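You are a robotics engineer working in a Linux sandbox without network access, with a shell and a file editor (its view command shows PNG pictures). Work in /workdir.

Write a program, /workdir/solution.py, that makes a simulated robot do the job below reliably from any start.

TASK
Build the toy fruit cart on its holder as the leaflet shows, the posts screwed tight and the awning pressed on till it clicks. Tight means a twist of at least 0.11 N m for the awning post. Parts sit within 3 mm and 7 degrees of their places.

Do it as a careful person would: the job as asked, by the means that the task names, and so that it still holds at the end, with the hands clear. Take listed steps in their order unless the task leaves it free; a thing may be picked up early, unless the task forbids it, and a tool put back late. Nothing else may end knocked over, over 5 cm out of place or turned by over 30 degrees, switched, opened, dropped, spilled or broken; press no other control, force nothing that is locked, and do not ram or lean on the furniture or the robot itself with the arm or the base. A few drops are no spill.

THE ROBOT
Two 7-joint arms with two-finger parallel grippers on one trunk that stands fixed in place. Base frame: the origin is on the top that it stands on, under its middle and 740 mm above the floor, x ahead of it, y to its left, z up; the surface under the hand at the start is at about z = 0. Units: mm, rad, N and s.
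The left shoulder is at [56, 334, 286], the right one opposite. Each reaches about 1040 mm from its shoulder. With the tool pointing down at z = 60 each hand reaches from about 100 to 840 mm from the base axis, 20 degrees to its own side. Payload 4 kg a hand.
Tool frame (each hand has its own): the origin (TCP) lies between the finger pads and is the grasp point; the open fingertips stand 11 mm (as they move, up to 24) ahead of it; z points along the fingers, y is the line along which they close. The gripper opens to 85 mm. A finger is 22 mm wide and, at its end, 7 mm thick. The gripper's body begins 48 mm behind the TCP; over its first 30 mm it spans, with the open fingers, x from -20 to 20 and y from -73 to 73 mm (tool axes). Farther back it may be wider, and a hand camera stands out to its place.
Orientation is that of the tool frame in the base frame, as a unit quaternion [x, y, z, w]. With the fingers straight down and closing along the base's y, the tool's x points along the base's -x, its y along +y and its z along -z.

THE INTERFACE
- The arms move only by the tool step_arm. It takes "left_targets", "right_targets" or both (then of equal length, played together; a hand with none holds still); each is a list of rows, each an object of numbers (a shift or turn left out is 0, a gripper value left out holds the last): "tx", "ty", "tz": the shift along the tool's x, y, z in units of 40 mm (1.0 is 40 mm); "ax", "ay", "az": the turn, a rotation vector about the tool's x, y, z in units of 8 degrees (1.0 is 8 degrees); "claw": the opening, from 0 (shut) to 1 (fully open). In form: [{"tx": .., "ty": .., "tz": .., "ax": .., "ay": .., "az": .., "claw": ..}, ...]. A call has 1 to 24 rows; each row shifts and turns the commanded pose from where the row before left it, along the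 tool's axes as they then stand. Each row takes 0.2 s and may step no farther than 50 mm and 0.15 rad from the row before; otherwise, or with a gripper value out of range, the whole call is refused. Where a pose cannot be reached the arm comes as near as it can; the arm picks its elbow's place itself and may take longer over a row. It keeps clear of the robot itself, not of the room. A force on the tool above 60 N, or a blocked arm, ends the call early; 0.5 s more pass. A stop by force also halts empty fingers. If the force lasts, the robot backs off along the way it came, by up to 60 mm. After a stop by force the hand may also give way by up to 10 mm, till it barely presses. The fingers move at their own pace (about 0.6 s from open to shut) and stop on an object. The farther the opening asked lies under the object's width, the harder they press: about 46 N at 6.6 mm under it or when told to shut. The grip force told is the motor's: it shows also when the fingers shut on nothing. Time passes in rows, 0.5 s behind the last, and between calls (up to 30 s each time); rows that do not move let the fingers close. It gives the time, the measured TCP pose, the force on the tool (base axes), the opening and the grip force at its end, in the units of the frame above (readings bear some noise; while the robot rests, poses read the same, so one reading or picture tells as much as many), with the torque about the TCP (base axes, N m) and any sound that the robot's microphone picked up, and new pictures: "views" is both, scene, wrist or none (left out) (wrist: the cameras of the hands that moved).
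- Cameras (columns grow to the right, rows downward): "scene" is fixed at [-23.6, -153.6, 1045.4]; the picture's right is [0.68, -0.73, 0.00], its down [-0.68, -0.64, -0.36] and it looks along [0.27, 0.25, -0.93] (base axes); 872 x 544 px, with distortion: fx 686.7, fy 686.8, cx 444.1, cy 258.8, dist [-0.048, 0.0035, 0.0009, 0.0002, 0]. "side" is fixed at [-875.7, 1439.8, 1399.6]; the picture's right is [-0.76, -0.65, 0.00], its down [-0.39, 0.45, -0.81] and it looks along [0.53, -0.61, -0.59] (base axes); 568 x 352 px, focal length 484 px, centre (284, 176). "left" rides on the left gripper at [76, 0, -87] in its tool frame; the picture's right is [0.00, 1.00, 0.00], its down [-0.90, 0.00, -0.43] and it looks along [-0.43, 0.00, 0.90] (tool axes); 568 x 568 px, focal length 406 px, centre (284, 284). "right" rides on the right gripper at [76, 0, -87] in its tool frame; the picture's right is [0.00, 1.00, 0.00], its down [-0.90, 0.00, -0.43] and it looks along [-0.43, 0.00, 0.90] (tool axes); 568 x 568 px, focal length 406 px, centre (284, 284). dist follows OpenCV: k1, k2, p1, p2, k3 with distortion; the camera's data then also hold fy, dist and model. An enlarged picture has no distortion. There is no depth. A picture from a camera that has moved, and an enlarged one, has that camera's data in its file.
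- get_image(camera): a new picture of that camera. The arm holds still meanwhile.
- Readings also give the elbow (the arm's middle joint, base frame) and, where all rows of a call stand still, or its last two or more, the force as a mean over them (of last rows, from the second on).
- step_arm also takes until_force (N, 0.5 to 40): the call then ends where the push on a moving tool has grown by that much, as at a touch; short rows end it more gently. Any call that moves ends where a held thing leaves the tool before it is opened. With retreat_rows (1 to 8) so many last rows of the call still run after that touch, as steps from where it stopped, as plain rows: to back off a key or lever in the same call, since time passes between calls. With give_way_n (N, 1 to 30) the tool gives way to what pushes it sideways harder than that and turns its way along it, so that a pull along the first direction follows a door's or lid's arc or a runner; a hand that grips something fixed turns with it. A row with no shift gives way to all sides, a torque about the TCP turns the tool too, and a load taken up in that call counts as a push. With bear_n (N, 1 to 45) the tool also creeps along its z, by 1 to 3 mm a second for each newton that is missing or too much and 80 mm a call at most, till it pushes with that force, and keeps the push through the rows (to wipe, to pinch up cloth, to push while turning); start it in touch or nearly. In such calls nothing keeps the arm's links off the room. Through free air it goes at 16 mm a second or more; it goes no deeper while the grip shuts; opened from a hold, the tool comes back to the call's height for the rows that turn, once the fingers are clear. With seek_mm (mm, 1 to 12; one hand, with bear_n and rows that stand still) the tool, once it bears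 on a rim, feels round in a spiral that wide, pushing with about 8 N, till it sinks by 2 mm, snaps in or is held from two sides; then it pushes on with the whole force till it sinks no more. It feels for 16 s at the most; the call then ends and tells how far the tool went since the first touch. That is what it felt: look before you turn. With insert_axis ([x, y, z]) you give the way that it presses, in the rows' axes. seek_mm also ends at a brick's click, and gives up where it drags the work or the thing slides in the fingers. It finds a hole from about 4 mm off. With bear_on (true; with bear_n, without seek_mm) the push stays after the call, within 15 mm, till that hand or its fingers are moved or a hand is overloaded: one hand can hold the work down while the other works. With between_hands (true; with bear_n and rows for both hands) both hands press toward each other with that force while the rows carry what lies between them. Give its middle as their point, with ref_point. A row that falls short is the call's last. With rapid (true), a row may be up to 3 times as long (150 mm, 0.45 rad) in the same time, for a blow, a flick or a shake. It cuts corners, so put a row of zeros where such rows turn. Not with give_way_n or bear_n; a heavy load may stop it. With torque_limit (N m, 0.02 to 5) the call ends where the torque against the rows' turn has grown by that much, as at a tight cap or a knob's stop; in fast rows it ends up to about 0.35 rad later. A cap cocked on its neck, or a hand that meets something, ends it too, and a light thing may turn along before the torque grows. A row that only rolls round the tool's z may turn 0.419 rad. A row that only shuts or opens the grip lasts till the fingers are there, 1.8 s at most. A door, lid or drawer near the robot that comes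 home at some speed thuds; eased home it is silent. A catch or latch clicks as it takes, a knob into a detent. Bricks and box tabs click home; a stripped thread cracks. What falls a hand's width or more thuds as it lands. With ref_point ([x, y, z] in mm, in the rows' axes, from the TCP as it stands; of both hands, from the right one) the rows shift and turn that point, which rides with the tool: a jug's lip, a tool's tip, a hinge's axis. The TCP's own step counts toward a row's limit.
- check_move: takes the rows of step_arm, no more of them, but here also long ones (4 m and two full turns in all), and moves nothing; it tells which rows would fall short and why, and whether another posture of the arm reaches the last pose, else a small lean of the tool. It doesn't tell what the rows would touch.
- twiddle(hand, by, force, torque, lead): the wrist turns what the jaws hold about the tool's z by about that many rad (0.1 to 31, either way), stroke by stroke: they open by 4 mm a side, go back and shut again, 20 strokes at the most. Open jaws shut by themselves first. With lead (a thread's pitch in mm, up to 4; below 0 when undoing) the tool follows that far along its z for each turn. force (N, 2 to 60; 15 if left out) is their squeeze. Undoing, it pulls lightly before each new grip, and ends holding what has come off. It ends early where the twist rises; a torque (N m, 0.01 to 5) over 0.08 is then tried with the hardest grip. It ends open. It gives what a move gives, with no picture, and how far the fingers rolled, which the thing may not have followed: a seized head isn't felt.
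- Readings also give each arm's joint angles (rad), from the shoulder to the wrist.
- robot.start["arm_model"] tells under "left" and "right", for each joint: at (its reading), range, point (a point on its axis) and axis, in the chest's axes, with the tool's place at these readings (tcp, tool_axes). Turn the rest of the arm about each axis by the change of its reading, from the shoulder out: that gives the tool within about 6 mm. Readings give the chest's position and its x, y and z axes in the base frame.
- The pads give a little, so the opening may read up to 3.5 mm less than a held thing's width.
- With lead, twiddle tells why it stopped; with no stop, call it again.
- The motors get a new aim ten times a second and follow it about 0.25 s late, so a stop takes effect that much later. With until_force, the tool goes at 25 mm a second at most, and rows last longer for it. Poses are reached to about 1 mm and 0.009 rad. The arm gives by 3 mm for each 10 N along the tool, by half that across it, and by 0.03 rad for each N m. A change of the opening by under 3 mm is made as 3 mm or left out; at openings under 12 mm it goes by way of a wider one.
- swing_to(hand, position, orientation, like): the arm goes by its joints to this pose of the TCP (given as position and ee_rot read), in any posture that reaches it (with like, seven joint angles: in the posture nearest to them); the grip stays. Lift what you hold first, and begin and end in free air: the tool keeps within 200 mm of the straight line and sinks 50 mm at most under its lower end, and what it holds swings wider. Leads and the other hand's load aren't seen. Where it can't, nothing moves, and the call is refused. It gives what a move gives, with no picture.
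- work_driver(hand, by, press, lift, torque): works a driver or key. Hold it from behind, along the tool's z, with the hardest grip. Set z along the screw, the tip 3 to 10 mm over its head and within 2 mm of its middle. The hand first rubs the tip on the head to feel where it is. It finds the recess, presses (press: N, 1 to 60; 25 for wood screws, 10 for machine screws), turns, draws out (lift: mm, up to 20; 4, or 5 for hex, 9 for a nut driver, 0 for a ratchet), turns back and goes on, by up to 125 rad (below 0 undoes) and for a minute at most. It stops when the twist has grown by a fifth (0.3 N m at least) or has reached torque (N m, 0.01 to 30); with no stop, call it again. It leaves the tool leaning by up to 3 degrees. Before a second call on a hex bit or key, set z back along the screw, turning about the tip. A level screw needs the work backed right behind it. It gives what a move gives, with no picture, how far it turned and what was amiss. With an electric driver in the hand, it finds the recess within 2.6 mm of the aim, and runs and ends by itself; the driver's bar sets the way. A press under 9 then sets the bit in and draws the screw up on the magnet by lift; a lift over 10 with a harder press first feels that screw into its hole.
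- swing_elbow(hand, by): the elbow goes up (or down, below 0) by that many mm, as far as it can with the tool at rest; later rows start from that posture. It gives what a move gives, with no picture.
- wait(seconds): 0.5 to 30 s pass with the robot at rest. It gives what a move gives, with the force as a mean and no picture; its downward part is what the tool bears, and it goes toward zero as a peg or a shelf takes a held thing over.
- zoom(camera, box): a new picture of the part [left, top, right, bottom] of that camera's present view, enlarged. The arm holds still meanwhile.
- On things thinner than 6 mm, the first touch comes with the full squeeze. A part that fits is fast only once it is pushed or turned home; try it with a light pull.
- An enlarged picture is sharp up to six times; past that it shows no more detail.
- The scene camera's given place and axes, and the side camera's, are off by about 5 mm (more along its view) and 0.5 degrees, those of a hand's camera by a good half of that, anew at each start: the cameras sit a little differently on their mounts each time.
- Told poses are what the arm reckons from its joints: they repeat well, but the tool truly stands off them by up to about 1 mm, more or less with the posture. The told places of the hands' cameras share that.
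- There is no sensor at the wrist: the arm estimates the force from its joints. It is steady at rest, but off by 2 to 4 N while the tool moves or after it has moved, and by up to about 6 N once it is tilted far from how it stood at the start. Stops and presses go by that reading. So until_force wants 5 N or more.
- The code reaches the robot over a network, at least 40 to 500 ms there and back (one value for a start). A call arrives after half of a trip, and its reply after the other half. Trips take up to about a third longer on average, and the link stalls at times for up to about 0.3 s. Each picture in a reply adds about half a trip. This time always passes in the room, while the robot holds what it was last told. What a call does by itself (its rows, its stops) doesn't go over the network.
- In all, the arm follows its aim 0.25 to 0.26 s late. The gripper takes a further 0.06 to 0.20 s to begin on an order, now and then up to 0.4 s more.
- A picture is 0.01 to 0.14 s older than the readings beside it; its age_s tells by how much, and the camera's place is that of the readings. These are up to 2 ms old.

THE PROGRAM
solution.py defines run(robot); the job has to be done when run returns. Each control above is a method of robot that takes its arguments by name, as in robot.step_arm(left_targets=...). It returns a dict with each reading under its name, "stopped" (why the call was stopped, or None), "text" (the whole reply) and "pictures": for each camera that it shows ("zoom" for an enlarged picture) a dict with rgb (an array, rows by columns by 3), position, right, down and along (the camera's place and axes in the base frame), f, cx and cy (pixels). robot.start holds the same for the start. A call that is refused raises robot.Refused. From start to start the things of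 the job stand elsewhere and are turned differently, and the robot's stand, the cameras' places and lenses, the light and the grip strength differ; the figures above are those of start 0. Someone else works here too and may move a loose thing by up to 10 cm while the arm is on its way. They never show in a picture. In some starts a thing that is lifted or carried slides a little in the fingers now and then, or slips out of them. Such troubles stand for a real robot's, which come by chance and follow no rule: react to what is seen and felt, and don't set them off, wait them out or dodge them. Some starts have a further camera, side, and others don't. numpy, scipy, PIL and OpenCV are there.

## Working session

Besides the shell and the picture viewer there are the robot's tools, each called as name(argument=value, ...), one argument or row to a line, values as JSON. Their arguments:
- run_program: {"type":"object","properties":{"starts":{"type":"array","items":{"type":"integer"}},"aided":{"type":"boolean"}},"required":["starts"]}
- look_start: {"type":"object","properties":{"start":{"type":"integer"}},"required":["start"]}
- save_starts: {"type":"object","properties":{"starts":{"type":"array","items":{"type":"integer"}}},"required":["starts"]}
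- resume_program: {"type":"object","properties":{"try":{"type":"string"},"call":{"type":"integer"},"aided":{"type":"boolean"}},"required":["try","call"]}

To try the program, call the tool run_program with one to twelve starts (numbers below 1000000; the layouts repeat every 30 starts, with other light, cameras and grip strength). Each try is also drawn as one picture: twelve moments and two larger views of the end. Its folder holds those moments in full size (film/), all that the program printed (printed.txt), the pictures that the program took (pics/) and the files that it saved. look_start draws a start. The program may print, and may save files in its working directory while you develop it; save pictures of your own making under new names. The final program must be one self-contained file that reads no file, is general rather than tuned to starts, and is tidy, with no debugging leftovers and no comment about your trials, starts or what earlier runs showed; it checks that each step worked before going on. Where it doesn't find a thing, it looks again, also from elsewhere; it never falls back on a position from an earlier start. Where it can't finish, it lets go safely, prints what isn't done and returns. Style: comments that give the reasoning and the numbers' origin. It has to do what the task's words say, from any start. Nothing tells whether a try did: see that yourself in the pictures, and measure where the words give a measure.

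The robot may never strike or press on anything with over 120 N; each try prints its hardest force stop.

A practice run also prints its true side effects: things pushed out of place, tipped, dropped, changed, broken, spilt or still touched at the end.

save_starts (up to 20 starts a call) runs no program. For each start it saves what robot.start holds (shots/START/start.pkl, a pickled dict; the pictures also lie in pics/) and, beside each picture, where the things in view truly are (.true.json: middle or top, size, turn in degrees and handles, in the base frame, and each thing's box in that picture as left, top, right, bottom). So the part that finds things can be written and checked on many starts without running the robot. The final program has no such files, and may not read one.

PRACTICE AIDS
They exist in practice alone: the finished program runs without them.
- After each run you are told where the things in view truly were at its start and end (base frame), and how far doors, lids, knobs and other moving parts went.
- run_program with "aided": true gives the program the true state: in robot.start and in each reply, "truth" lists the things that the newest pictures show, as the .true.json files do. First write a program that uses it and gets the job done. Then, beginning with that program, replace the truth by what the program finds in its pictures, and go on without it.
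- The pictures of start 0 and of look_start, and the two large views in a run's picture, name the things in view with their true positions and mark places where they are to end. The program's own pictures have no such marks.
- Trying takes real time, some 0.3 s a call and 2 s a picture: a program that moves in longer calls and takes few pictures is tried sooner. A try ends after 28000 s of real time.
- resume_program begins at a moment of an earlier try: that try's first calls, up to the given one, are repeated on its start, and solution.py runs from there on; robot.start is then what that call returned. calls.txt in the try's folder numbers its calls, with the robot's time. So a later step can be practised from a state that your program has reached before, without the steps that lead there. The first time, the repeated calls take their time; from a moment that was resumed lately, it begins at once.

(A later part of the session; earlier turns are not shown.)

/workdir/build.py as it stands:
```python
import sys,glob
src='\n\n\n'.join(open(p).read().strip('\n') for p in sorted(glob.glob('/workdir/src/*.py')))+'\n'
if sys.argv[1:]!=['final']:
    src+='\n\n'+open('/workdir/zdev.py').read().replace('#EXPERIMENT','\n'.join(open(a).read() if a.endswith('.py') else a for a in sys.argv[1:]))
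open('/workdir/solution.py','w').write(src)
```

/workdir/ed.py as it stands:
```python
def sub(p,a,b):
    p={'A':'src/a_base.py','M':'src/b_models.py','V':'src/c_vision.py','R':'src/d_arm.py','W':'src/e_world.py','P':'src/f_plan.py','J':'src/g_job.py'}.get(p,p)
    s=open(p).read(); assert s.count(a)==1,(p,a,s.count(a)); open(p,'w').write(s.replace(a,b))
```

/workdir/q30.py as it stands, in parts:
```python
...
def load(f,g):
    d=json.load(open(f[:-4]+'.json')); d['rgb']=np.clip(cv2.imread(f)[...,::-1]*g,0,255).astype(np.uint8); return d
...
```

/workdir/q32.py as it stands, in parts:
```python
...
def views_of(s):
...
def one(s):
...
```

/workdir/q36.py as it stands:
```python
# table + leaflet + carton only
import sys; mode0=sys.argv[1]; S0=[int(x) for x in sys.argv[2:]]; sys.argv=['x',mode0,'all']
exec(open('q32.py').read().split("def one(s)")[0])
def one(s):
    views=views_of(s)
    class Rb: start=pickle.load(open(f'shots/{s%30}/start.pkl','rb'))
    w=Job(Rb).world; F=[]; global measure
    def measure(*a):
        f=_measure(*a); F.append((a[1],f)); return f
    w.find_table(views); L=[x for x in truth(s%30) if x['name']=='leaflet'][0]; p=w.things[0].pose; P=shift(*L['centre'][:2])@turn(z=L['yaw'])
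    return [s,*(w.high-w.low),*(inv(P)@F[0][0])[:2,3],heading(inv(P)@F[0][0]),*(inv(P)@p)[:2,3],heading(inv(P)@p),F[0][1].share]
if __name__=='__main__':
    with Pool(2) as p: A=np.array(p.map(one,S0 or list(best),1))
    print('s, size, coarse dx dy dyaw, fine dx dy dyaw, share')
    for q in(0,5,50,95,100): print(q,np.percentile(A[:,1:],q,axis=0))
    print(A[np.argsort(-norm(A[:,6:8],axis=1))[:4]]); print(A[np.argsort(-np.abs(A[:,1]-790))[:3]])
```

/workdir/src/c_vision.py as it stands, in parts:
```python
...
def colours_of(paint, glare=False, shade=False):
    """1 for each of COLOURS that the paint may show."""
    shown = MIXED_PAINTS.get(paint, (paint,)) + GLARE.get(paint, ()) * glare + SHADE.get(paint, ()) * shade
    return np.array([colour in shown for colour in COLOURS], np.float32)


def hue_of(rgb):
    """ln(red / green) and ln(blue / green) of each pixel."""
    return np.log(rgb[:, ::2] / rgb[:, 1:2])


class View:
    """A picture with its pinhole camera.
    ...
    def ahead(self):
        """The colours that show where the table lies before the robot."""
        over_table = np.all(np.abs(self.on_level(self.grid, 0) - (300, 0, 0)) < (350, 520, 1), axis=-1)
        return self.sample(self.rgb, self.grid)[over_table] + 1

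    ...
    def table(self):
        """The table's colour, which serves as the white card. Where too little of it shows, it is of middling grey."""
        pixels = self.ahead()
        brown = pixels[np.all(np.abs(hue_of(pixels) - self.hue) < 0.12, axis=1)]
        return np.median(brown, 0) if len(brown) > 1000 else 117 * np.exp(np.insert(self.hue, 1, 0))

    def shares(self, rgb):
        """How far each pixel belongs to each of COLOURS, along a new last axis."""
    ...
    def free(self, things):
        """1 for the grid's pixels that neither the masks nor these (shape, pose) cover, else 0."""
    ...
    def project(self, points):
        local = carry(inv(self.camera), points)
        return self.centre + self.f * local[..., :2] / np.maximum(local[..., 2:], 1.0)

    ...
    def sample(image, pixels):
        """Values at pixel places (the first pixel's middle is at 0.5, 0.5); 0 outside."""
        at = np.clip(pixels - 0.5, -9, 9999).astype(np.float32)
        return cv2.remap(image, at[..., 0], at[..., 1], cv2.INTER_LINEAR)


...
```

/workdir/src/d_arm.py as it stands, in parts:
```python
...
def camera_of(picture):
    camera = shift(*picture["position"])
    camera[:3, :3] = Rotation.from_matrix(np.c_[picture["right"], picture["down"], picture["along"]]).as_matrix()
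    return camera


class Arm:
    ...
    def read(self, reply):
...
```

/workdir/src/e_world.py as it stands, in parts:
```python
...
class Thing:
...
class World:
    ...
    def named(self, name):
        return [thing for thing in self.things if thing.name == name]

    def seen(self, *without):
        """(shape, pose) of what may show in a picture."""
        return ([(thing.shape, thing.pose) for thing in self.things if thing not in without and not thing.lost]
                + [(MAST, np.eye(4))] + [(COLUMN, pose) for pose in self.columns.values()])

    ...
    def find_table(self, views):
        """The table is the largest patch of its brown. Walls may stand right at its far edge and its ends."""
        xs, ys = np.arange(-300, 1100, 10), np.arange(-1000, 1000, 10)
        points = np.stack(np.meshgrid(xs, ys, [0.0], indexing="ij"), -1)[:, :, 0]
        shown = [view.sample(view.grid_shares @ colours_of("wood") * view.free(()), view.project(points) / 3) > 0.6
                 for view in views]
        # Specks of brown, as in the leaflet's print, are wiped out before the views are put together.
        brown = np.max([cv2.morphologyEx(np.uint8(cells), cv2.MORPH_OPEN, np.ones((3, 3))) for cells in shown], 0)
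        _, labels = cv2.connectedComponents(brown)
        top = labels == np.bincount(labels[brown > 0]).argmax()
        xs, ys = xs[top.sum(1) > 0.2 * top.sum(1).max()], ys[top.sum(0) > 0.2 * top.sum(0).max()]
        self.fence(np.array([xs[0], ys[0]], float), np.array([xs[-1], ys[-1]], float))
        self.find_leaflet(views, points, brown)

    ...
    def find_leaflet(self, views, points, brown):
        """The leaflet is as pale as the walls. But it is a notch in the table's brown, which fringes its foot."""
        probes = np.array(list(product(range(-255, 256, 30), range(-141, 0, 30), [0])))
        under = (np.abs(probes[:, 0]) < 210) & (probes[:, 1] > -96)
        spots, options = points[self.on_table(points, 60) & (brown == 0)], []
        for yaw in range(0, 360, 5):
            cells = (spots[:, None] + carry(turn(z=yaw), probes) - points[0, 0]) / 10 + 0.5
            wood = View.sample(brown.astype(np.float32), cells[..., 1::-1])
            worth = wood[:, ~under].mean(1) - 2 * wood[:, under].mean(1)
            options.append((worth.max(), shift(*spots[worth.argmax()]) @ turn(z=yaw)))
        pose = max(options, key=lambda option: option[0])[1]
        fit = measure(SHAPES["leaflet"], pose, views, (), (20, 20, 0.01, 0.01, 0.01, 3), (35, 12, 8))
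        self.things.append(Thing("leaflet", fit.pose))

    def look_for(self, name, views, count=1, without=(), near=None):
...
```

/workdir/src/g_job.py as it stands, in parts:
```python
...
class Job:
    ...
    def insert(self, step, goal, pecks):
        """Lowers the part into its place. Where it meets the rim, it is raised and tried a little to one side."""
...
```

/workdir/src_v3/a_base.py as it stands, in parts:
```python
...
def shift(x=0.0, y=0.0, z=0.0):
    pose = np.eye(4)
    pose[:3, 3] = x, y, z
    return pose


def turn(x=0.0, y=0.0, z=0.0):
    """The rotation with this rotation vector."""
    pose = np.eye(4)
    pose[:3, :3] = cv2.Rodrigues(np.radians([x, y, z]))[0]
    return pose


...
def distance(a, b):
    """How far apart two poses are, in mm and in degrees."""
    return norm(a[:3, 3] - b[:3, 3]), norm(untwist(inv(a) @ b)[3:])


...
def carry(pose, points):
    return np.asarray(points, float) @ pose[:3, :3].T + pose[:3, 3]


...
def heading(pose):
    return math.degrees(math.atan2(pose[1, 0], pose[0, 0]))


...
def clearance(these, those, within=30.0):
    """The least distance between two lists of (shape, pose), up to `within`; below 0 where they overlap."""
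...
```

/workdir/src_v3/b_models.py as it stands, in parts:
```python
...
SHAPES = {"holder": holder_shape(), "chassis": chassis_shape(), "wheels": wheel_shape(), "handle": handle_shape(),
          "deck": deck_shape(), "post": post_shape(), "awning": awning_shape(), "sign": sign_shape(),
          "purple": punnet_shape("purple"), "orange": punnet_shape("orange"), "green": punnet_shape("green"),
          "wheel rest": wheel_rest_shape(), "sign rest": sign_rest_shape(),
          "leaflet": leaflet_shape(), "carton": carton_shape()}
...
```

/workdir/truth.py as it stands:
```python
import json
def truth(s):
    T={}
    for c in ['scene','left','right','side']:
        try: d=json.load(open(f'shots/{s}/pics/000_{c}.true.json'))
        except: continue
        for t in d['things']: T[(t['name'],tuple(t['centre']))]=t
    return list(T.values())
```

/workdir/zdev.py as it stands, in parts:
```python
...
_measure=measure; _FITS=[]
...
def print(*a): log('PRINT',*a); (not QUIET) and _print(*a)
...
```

```bash
cd /workdir && python3 - <<'E'
from ed import sub
sub('W','''        shown = [view.sample(view.grid_shares @ colours_of("wood") * view.free(()), view.project(points) / 3) > 0.6
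                 for view in views]
        # Specks of brown, as in the leaflet's print, are wiped out before the views are put together.
        brown = np.max([cv2.morphologyEx(np.uint8(cells), cv2.MORPH_OPEN, np.ones((3, 3))) for cells in shown], 0)
''','''        brown = np.zeros(points.shape[:2], np.uint8)
        for view in views:
            pixels = view.project(points)
            wood = view.shares(view.sample(view.rgb, pixels)) @ colours_of("wood")
            wood = np.uint8(wood * view.sample(view.free(()), pixels / 3) > 0.6)
            brown |= cv2.morphologyEx(wood, cv2.MORPH_OPEN, np.ones((2, 2)) if 0 else np.ones((3, 3)))     # wipes out specks, as of the leaflet's print
''')
sub('W','''        """The leaflet is as pale as the walls. But it is a notch in the table's brown, which fringes its foot."""
''','''        """The leaflet is as pale as the walls. But it is a notch in the table's brown, which fringes its foot.

        Things that lie near blur that notch, so that the leaflet's edges decide between the likeliest turns."""
''')
sub('W','''        pose = max(options, key=lambda option: option[0])[1]
        fit = measure(SHAPES["leaflet"], pose, views, (), (20, 20, 0.01, 0.01, 0.01, 3), (35, 12, 8))
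        self.things.append(Thing("leaflet", fit.pose))
''','''        fits = [measure(SHAPES["leaflet"], pose, views, (), (20, 20, 0.01, 0.01, 0.01, 3), (35, 12, 8))
                for _, pose in sorted(options, key=lambda option: -option[0])[:9]]
        self.things.append(Thing("leaflet", max(fits, key=lambda fit: fit.score).pose))
''')
s=open('src/e_world.py').read().replace("np.ones((2, 2)) if 0 else np.ones((3, 3)))     # wipes out specks, as of the leaflet's print","np.ones((3, 3)))    # wipes out specks, as in the leaflet's print"); open('src/e_world.py','w').write(s)
s=open('q36.py').read().replace("    return [s,","    k=int(np.argmax([f.score for _,f in F])); wrong=max([f.score for _,f in F if distance(f.pose,p)[0]>15 or distance(f.pose,p)[1]>4]+[0])/F[k][1].score; F=[F[k]]\n    return [s,").replace("F[0][1].share]","F[0][1].share,k,wrong]"); open('q36.py','w').write(s)
E
python3 build.py; timeout 280 python3 q36.py plain; timeout 290 python3 q36.py cast
```

```text
s, size, coarse dx dy dyaw, fine dx dy dyaw, share
0 [ 780.   1200.    -22.43    1.     -9.    -16.5    -1.6    -4.5     0.23    0.      0.22]
5 [ 780.   1200.    -15.09    1.     -6.     -2.66   -0.75   -0.55    0.24    0.      0.23]
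50 [ 790.   1220.     -3.37    8.3    -0.     -0.27    0.99   -0.07    0.4     1.      0.38]
95 [ 800.   1230.      3.     21.      6.      3.16    4.79    0.58    0.55    3.      0.79]
100 [ 810.   1240.      5.1    24.61   10.     15.37   12.31    0.97    0.58    4.      0.9 ]
[[ 340.    800.   1240.    -22.43   24.61    1.    -16.5    -0.74   -0.47    0.28    0.      0.46]
 [ 330.    780.   1220.      2.58   24.05   -9.    -10.14   12.31   -4.5     0.23    4.      0.9 ]
 [ 343.    800.   1230.      2.82    5.1    -3.     15.37    0.73    0.21    0.24    1.      0.89]
 [ 346.    790.   1220.      0.     21.      5.      5.02    4.8    -0.31    0.24    1.      0.59]]
[[ 320.    810.   1220.     -3.      9.     -0.      0.87    2.12    0.17    0.35    0.      0.53]
 [ 341.    810.   1210.    -15.     13.      5.     -0.48    1.29    0.58    0.48    0.      0.23]
 [ 317.    800.   1220.      3.      3.     -5.     -1.87   -0.1    -0.      0.28    2.      0.79]]
s, size, coarse dx dy dyaw, fine dx dy dyaw, share
0 [ 780.   1200.    -22.43   -3.91   -6.    -16.61   -1.67   -1.4     0.22    0.      0.22]
5 [ 780.   1200.    -12.27    1.     -5.     -2.13   -0.73   -0.5     0.23    0.      0.24]
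50 [ 790.   1220.     -3.      8.21   -0.     -0.21    1.03   -0.08    0.4     1.      0.39]
95 [ 800.   1230.      3.     18.1     6.      5.09    4.55    0.54    0.55    3.      0.8 ]
100 [ 810.   1240.      9.72   24.61    6.     15.27    5.06    0.67    0.58    3.      0.91]
[[ 340.    800.   1240.    -22.43   24.61    1.    -16.61   -0.67   -0.47    0.28    0.      0.42]
 [ 343.    800.   1230.      2.82    5.1    -3.     15.27    0.74    0.21    0.23    1.      0.91]
 [ 337.    790.   1230.     -4.89    6.09    4.      5.95    4.45    0.59    0.23    1.      0.34]
 [ 346.    790.   1220.      0.     11.      5.      5.04    4.83   -0.31    0.24    1.      0.56]]
[[ 320.    810.   1220.     -3.      9.      5.      0.92    2.1     0.18    0.35    1.      0.62]
 [ 341.    810.   1210.     -5.      3.     -0.     -0.73    1.24    0.54    0.48    1.      0.24]
 [ 317.    800.   1220.      3.      3.     -5.     -1.87   -0.12   -0.01    0.28    2.      0.77]]
```

```bash
cd /workdir && cat > q37.py <<'E'
import sys; S0=[int(x) for x in sys.argv[1:]]; sys.argv=['x','plain','all']
exec(open('q32.py').read().split("def one(s)")[0])
tiles=[]
for s in S0:
    views=views_of(s)
    class Rb: start=pickle.load(open(f'shots/{s%30}/start.pkl','rb'))
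    w=Job(Rb).world; w.find_table(views); L=[x for x in truth(s%30) if x['name']=='leaflet'][0]; p=w.things[0].pose; P=shift(*L['centre'][:2])@turn(z=L['yaw'])
    for k in range(3):
        f=_measure(SHAPES['leaflet'],p,views,(),(20,20,.01,.01,.01,3),(35,12,8)); p=f.pose; print(s,(inv(P)@p)[:2,3],round(heading(inv(P)@p),1),round(f.share,2),round(f.score))
    f=_measure(SHAPES['leaflet'],P,views,(),(20,20,.01,.01,.01,3),(4,4)); print(s,'from truth',(inv(P)@f.pose)[:2,3],round(f.share,2),round(f.score))
    v=views[-1]; im=v.rgb[...,::-1].astype(np.uint8).copy()
    for Q,c in((P,(0,0,255)),(w.things[0].pose,(255,0,0))):
        for q in v.project(carry(Q,SHAPES['leaflet'].solids[0].corners)): cv2.circle(im,tuple(q.astype(int)),2,c,-1)
    tiles.append(im[:300,100:700])
cv2.imwrite('v/leaf.png',np.vstack(tiles))
E
timeout 200 python3 q37.py 340 330 343
```

```text
340 [-16.5   -0.78] -0.6 0.28 86
340 [-16.8   -0.75] -0.6 0.29 91
340 [-16.77  -0.75] -0.6 0.29 91
340 from truth [-1.78 -1.59] 0.29 88
330 [-1.74  3.67] -0.3 0.34 75
330 [-1.71  3.66] -0.3 0.36 75
330 [-1.78  3.65] -0.3 0.35 75
330 from truth [-1.79  3.03] 0.33 102
343 [0.17 1.05] 0.1 0.32 107
343 [0.16 1.01] 0.2 0.31 108
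343 [0.15 1.02] 0.2 0.31 108
343 from truth [-0.17  0.64] 0.31 140
```

View /workdir/v/leaf.png

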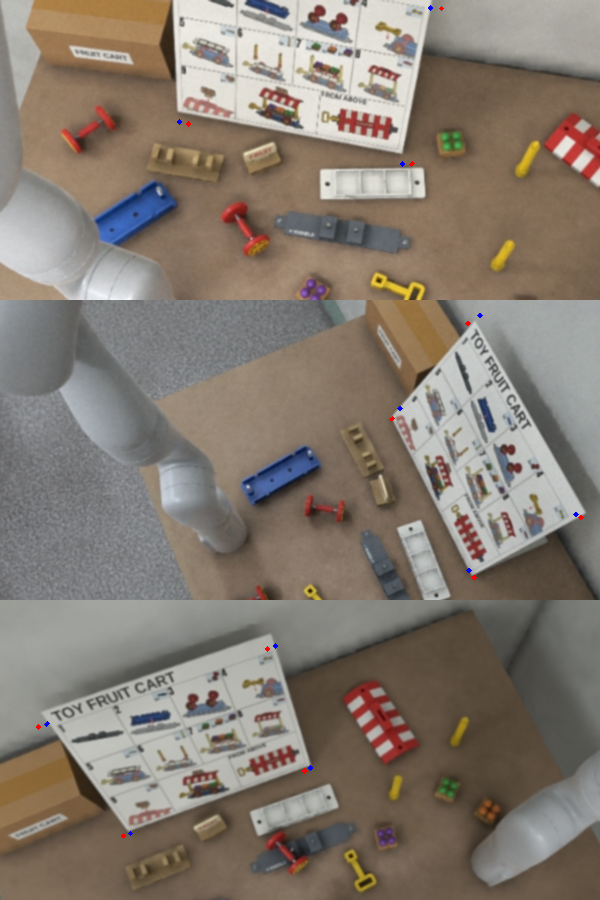

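```bash
cd /workdir && python3 - <<'E'
from ed import sub
sub('W','''        fits = [measure(SHAPES["leaflet"], pose, views, (), (20, 20, 0.01, 0.01, 0.01, 3), (35, 12, 8))
                for _, pose in sorted(options, key=lambda option: -option[0])[:9]]
        self.things.append(Thing("leaflet", max(fits, key=lambda fit: fit.score).pose))
''','''
        def fitted(pose):
            return measure(SHAPES["leaflet"], pose, views, (), (20, 20, 0.01, 0.01, 0.01, 3), (35, 12, 8))

        fits = [fitted(pose) for _, pose in sorted(options, key=lambda option: -option[0])[:9]]
        self.things.append(Thing("leaflet", fitted(max(fits, key=lambda fit: fit.score).pose).pose))
''')
E
python3 build.py; (timeout 575 python3 q30.py plain > /tmp/plain.txt 2>&1; wc -l < /tmp/plain.txt; grep -v 'missing\[\] \[\]' /tmp/plain.txt; echo; grep -E ':[0-9][0-9]' /tmp/plain.txt | cut -c1-200); python3 - <<'E'
import sys; sys.path.insert(0,'/workdir')
from truth import truth
for s in (27,10,21): print(s,[(t['name'],t['centre'],t['yaw']) for t in truth(s) if t['name'] in('taped carton','leaflet')])
E
```

```text
60

322 [-100. -600.] [680. 600.] missing[] [] handle:11
326 [ -60. -650.] [740. 570.] missing[] [] wheels:10 post:7 green:8
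340 [-100. -510.] [700. 730.] missing[] [] leaflet:17 chassis:7
352 [-100. -620.] [690. 600.] missing[] [] handle:14
355 [-110. -610.] [690. 610.] missing[] [] chassis:8 wheels:8 handle:10
362 [ -50. -550.] [750. 650.] missing[] [] sign rest:10
368 [-100. -620.] [680. 610.] missing[] [] wheels:7 handle:9 green:12
27 [('leaflet', [519.0, 270.0, 133.0], -90.0)]
10 [('leaflet', [565.0, 208.0, 133.0], -91.0)]
21 [('leaflet', [619.0, 170.0, 133.0], -90.0)]
```

```bash
cd /workdir && python3 - <<'E'
s=open('q30.py').read()
s=s.replace("    gone=[","    for t in w.named('carton'):\n        o=np.r_[w.high-t.pose[:2,3],heading(t.pose)%180]\n        if norm(o-(85,130,90))>25: out.append(f'CARTON:{o.round()}')\n    gone=[")
open('q30.py','w').write(s)
E
(timeout 578 python3 q30.py cast > /tmp/cast.txt 2>&1; wc -l < /tmp/cast.txt; grep -v 'missing\[\] \[\]' /tmp/cast.txt; echo; grep -E ':[0-9][0-9]|CARTON' /tmp/cast.txt | sed 's/\[\[.*//' | cut -c1-200)
```

```text
60
327 [-160. -460.] [640. 760.] missing[] ['carton'] 
340 [-100. -510.] [700. 730.] missing[] ['carton'] leaflet:17 chassis:7 [[0.79, 1.02, 1.21], [1.56, 1.05, 0.9], [0.86, 1.03, 1.32]]

322 [-100. -600.] [680. 600.] missing[] [] handle:11 
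326 [ -60. -650.] [740. 570.] missing[] [] wheels:10 post:7 green:8 
340 [-100. -510.] [700. 730.] missing[] ['carton'] leaflet:17 chassis:7 
342 [ -60. -560.] [730. 670.] missing[] [] CARTON:[ 80. 155.  91.] 
352 [-100. -620.] [690. 600.] missing[] [] handle:14 
355 [-110. -610.] [690. 610.] missing[] [] chassis:8 wheels:8 handle:10 
358 [ -60. -660.] [730. 560.] missing[] [] sign rest:12 
362 [ -50. -550.] [750. 650.] missing[] [] sign rest:10 
368 [-110. -620.] [680. 610.] missing[] [] wheels:7 handle:9 green:12 
```

```bash
cd /workdir && python3 - <<'E'
from ed import sub
sub('W','''                # The carton is nearly the table's colour, and must not be imagined where something else stands.
                if name != "carton" or clearance([(SHAPES[name], pose)], self.seen()) > -5:
''','''                # The carton is nearly the table's colour, and must not be imagined where a part or the robot stands.
                if name != "carton" or clearance([(SHAPES[name], pose)], self.seen(*self.named("leaflet"))) > -5:
''')
E
python3 build.py; timeout 200 python3 q30.py cast 327 340 351 342| sed 's/\[\[.*//'
```

```text
327 [-160. -460.] [640. 760.] missing[] [] CARTON:[ 89. 167.  92.] 
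340 [-100. -510.] [700. 730.] missing[] [] leaflet:17 chassis:7 CARTON:[100. 194.  92.] 
351 [ -60. -560.] [740. 650.] missing[] [] orange:7 
342 [ -60. -560.] [730. 670.] missing[] [] CARTON:[ 80. 155.  91.] 
```

save_starts(
  starts=[1020,1021,1022,1023,1024,1025,1026,1027,1028,1029,1030,1031,1032,1033,1034,1035,1036,1037,1038,1039],
)

```text
shots/1020: start.pkl, pics/000_scene.true.json, pics/000_right.true.json, pics/000_left.true.json, pics/000_side.true.json
shots/1021: start.pkl, pics/000_scene.true.json, pics/000_right.true.json, pics/000_left.true.json, pics/000_side.true.json
shots/1022: start.pkl, pics/000_scene.true.json, pics/000_right.true.json, pics/000_left.true.json, pics/000_side.true.json
shots/1023: start.pkl, pics/000_scene.true.json, pics/000_right.true.json, pics/000_left.true.json, pics/000_side.true.json
shots/1024: start.pkl, pics/000_scene.true.json, pics/000_right.true.json, pics/000_left.true.json, pics/000_side.true.json
shots/1025: start.pkl, pics/000_scene.true.json, pics/000_right.true.json, pics/000_left.true.json, pics/000_side.true.json
shots/1026: start.pkl, pics/000_scene.true.json, pics/000_right.true.json, pics/000_left.true.json, pics/000_side.true.json
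shots/1027: start.pkl, pics/000_scene.true.json, pics/000_right.true.json, pics/000_left.true.json, pics/000_side.true.json
shots/1028: start.pkl, pics/000_scene.true.json, pics/000_right.true.json, pics/000_left.true.json, pics/000_side.true.json
shots/1029: start.pkl, pics/000_scene.true.json, pics/000_right.true.json, pics/000_left.true.json, pics/000_side.true.json
shots/1030: start.pkl, pics/000_scene.true.json, pics/000_right.true.json, pics/000_left.true.json, pics/000_side.true.json
shots/1031: start.pkl, pics/000_scene.true.json, pics/000_right.true.json, pics/000_left.true.json, pics/000_side.true.json
shots/1032: start.pkl, pics/000_scene.true.json, pics/000_right.true.json, pics/000_left.true.json, pics/000_side.true.json
shots/1033: start.pkl, pics/000_scene.true.json, pics/000_right.true.json, pics/000_left.true.json, pics/000_side.true.json
shots/1034: start.pkl, pics/000_scene.true.json, pics/000_right.true.json, pics/000_left.true.json, pics/000_side.true.json
shots/1035: start.pkl, pics/000_scene.true.json, pics/000_right.true.json, pics/000_left.true.json, pics/000_side.true.json
shots/1036: start.pkl, pics/000_scene.true.json, pics/000_right.true.json, pics/000_left.true.json, pics/000_side.true.json
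shots/1037: start.pkl, pics/000_scene.true.json, pics/000_right.true.json, pics/000_left.true.json, pics/000_side.true.json
shots/1038: start.pkl, pics/000_scene.true.json, pics/000_right.true.json, pics/000_left.true.json, pics/000_side.true.json
shots/1039: start.pkl, pics/000_scene.true.json, pics/000_right.true.json, pics/000_left.true.json, pics/000_side.true.json
```

save_starts(
  starts=[1040,1041,1042,1043,1044,1045,1046,1047,1048,1049,1050,1051,1052,1053,1054,1055,1056,1057,1058,1059],
)

```text
shots/1040: start.pkl, pics/000_scene.true.json, pics/000_right.true.json, pics/000_left.true.json, pics/000_side.true.json
shots/1041: start.pkl, pics/000_scene.true.json, pics/000_right.true.json, pics/000_left.true.json, pics/000_side.true.json
shots/1042: start.pkl, pics/000_scene.true.json, pics/000_right.true.json, pics/000_left.true.json, pics/000_side.true.json
shots/1043: start.pkl, pics/000_scene.true.json, pics/000_right.true.json, pics/000_left.true.json, pics/000_side.true.json
shots/1044: start.pkl, pics/000_scene.true.json, pics/000_right.true.json, pics/000_left.true.json, pics/000_side.true.json
shots/1045: start.pkl, pics/000_scene.true.json, pics/000_right.true.json, pics/000_left.true.json, pics/000_side.true.json
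shots/1046: start.pkl, pics/000_scene.true.json, pics/000_right.true.json, pics/000_left.true.json, pics/000_side.true.json
shots/1047: start.pkl, pics/000_scene.true.json, pics/000_right.true.json, pics/000_left.true.json, pics/000_side.true.json
shots/1048: start.pkl, pics/000_scene.true.json, pics/000_right.true.json, pics/000_left.true.json, pics/000_side.true.json
shots/1049: start.pkl, pics/000_scene.true.json, pics/000_right.true.json, pics/000_left.true.json, pics/000_side.true.json
shots/1050: start.pkl, pics/000_scene.true.json, pics/000_right.true.json, pics/000_left.true.json, pics/000_side.true.json
shots/1051: start.pkl, pics/000_scene.true.json, pics/000_right.true.json, pics/000_left.true.json, pics/000_side.true.json
shots/1052: start.pkl, pics/000_scene.true.json, pics/000_right.true.json, pics/000_left.true.json, pics/000_side.true.json
shots/1053: start.pkl, pics/000_scene.true.json, pics/000_right.true.json, pics/000_left.true.json, pics/000_side.true.json
shots/1054: start.pkl, pics/000_scene.true.json, pics/000_right.true.json, pics/000_left.true.json, pics/000_side.true.json
shots/1055: start.pkl, pics/000_scene.true.json, pics/000_right.true.json, pics/000_left.true.json, pics/000_side.true.json
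shots/1056: start.pkl, pics/000_scene.true.json, pics/000_right.true.json, pics/000_left.true.json, pics/000_side.true.json
shots/1057: start.pkl, pics/000_scene.true.json, pics/000_right.true.json, pics/000_left.true.json, pics/000_side.true.json
shots/1058: start.pkl, pics/000_scene.true.json, pics/000_right.true.json, pics/000_left.true.json, pics/000_side.true.json
shots/1059: start.pkl, pics/000_scene.true.json, pics/000_right.true.json, pics/000_left.true.json, pics/000_side.true.json
```

```bash
cd /workdir && cat > q38.py <<'E'
import sys; sys.argv=['x','plain']
exec(open('q30.py').read().split("def one(")[0])
def one(d):
    out=[]
    for cam in('left','right','scene'):
        p=load(f'{d}/pics/000_{cam}.png',1); v=View(p,camera_of(p)); px=v.ahead(); px=px[px.mean(1)>45]; H=hue_of(px)
        h,xs,ys=np.histogram2d(H[:,0],H[:,1],bins=100,range=[[-1,1],[-1,1]]); h=cv2.GaussianBlur(h,(0,0),1.2)*(xs[:-1,None]-ys[None,:-1]>0.12); i,j=np.unravel_index(h.argmax(),h.shape); m=np.array([xs[i],ys[j]])+0.01
        v.hue=m; g=p['rgb'][...,1].astype(np.float32)
        noise=np.median(np.abs(cv2.filter2D(g,-1,np.outer([1,-2,1],[1,-2,1])/6.0)))*1.48
        gr=lambda s:np.percentile(np.hypot(*np.gradient(cv2.GaussianBlur(g,(0,0),s))),99.7)
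        out.append([*m,v.table[1],noise,gr(0.6)/gr(2.0),(p['rgb'].max(-1)>252).mean()*100])
    return int(d.split('/')[1]),out
if __name__=='__main__':
    with Pool(2) as p: R=p.map(one,sorted(glob.glob('shots/*')))
    S=np.array([r[0] for r in R]); A=np.array([r[1] for r in R]); print(len(S))
    for k,n in enumerate(('r/g','b/g','bright','noise','sharp','burnt%')):
        for c,cams in(('hand',[0,1]),('scene',[2])):
            X=A[:,cams,k]; lo=np.argsort(X.min(1))[:3]; hi=np.argsort(-X.max(1))[:3]
            print(f'{n:7}{c:6}',np.percentile(X,(5,50,95)),'low',[(int(S[i]),round(float(X[i].min()),2)) for i in lo],'high',[(int(S[i]),round(float(X[i].max()),2)) for i in hi])
E
timeout 400 python3 q38.py
```

```text
150
r/g    hand   [0.15 0.19 0.25] low [(133, 0.05), (138, 0.05), (13, 0.05)] high [(1002, 0.33), (29, 0.29), (1019, 0.27)]
r/g    scene  [0.15 0.19 0.23] low [(1048, 0.07), (11, 0.09), (1053, 0.13)] high [(1019, 0.25), (120, 0.25), (3, 0.25)]
b/g    hand   [-0.27 -0.23 -0.17] low [(1002, -0.35), (29, -0.33), (1014, -0.29)] high [(1038, -0.05), (1000, -0.07), (103, -0.07)]
b/g    scene  [-0.25 -0.21 -0.17] low [(1002, -0.27), (100, -0.25), (1016, -0.25)] high [(1046, -0.15), (1048, -0.15), (12, -0.15)]
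bright hand   [ 83.49 102.36 129.31] low [(6, 70.76), (1028, 76.11), (2, 78.47)] high [(8, 190.22), (133, 183.32), (13, 182.28)]
bright scene  [ 89.35 101.77 115.09] low [(128, 80.25), (129, 81.17), (6, 82.56)] high [(132, 130.69), (109, 120.88), (1036, 119.6)]
noise  hand   [0.49 0.74 1.23] low [(8, 0.49), (126, 0.49), (4, 0.49)] high [(1021, 1.48), (1000, 1.48), (1047, 1.48)]
noise  scene  [0.49 0.99 1.37] low [(144, 0.49), (6, 0.49), (1049, 0.49)] high [(1017, 1.73), (26, 1.48), (120, 1.48)]
sharp  hand   [1.79 2.24 2.71] low [(102, 1.68), (1034, 1.7), (8, 1.72)] high [(1058, 2.94), (1021, 2.84), (158, 2.84)]
sharp  scene  [2.14 2.29 2.57] low [(123, 2.08), (144, 2.08), (145, 2.09)] high [(129, 2.63), (1045, 2.61), (150, 2.6)]
burnt% hand   [0.  0.  5.2] low [(1, 0.0), (101, 0.0), (1009, 0.0)] high [(54, 25.04), (145, 13.83), (14, 9.72)]
burnt% scene  [0.   0.   0.24] low [(1003, 0.0), (101, 0.0), (1008, 0.0)] high [(132, 4.19), (1042, 1.19), (1059, 0.61)]
```

```bash
cd /workdir && python3 build.py && cat st.sh && awk 'length>120{print FILENAME": "FNR}' src/*.py
```

```text
#!/bin/bash
# short status of runs: st.sh 026
for d in runs/$1_*; do echo "--- $d calls $(grep -c '^#' $d/log.txt) $(grep -o '== move_aside [a-z]*' $d/log.txt | cut -c15- | tr '\n' ' ')"
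awk '/^#/{n=$1} /^== insert/{k=$3;c=0;f=1;next} /^#/&&f&&/until_force/{c++} /^==|sits_right/{if(f&&c>2)print "   pecks",k,c;f=0} /TROUBLE|PRINT (Sto|The)|Traceback|Error|^== find_again|heard/{if(/heard/){h=$0;sub(/.*heard/,"heard",h);b=$0;sub(/.*bear_n.: /,"",b);print "  ",n,h,(/bear_n/?b+0:"")}else print "  ",n,substr($0,1,110)}' $d/log.txt | head -${2:-14}; done
src/e_world.py: 80
```

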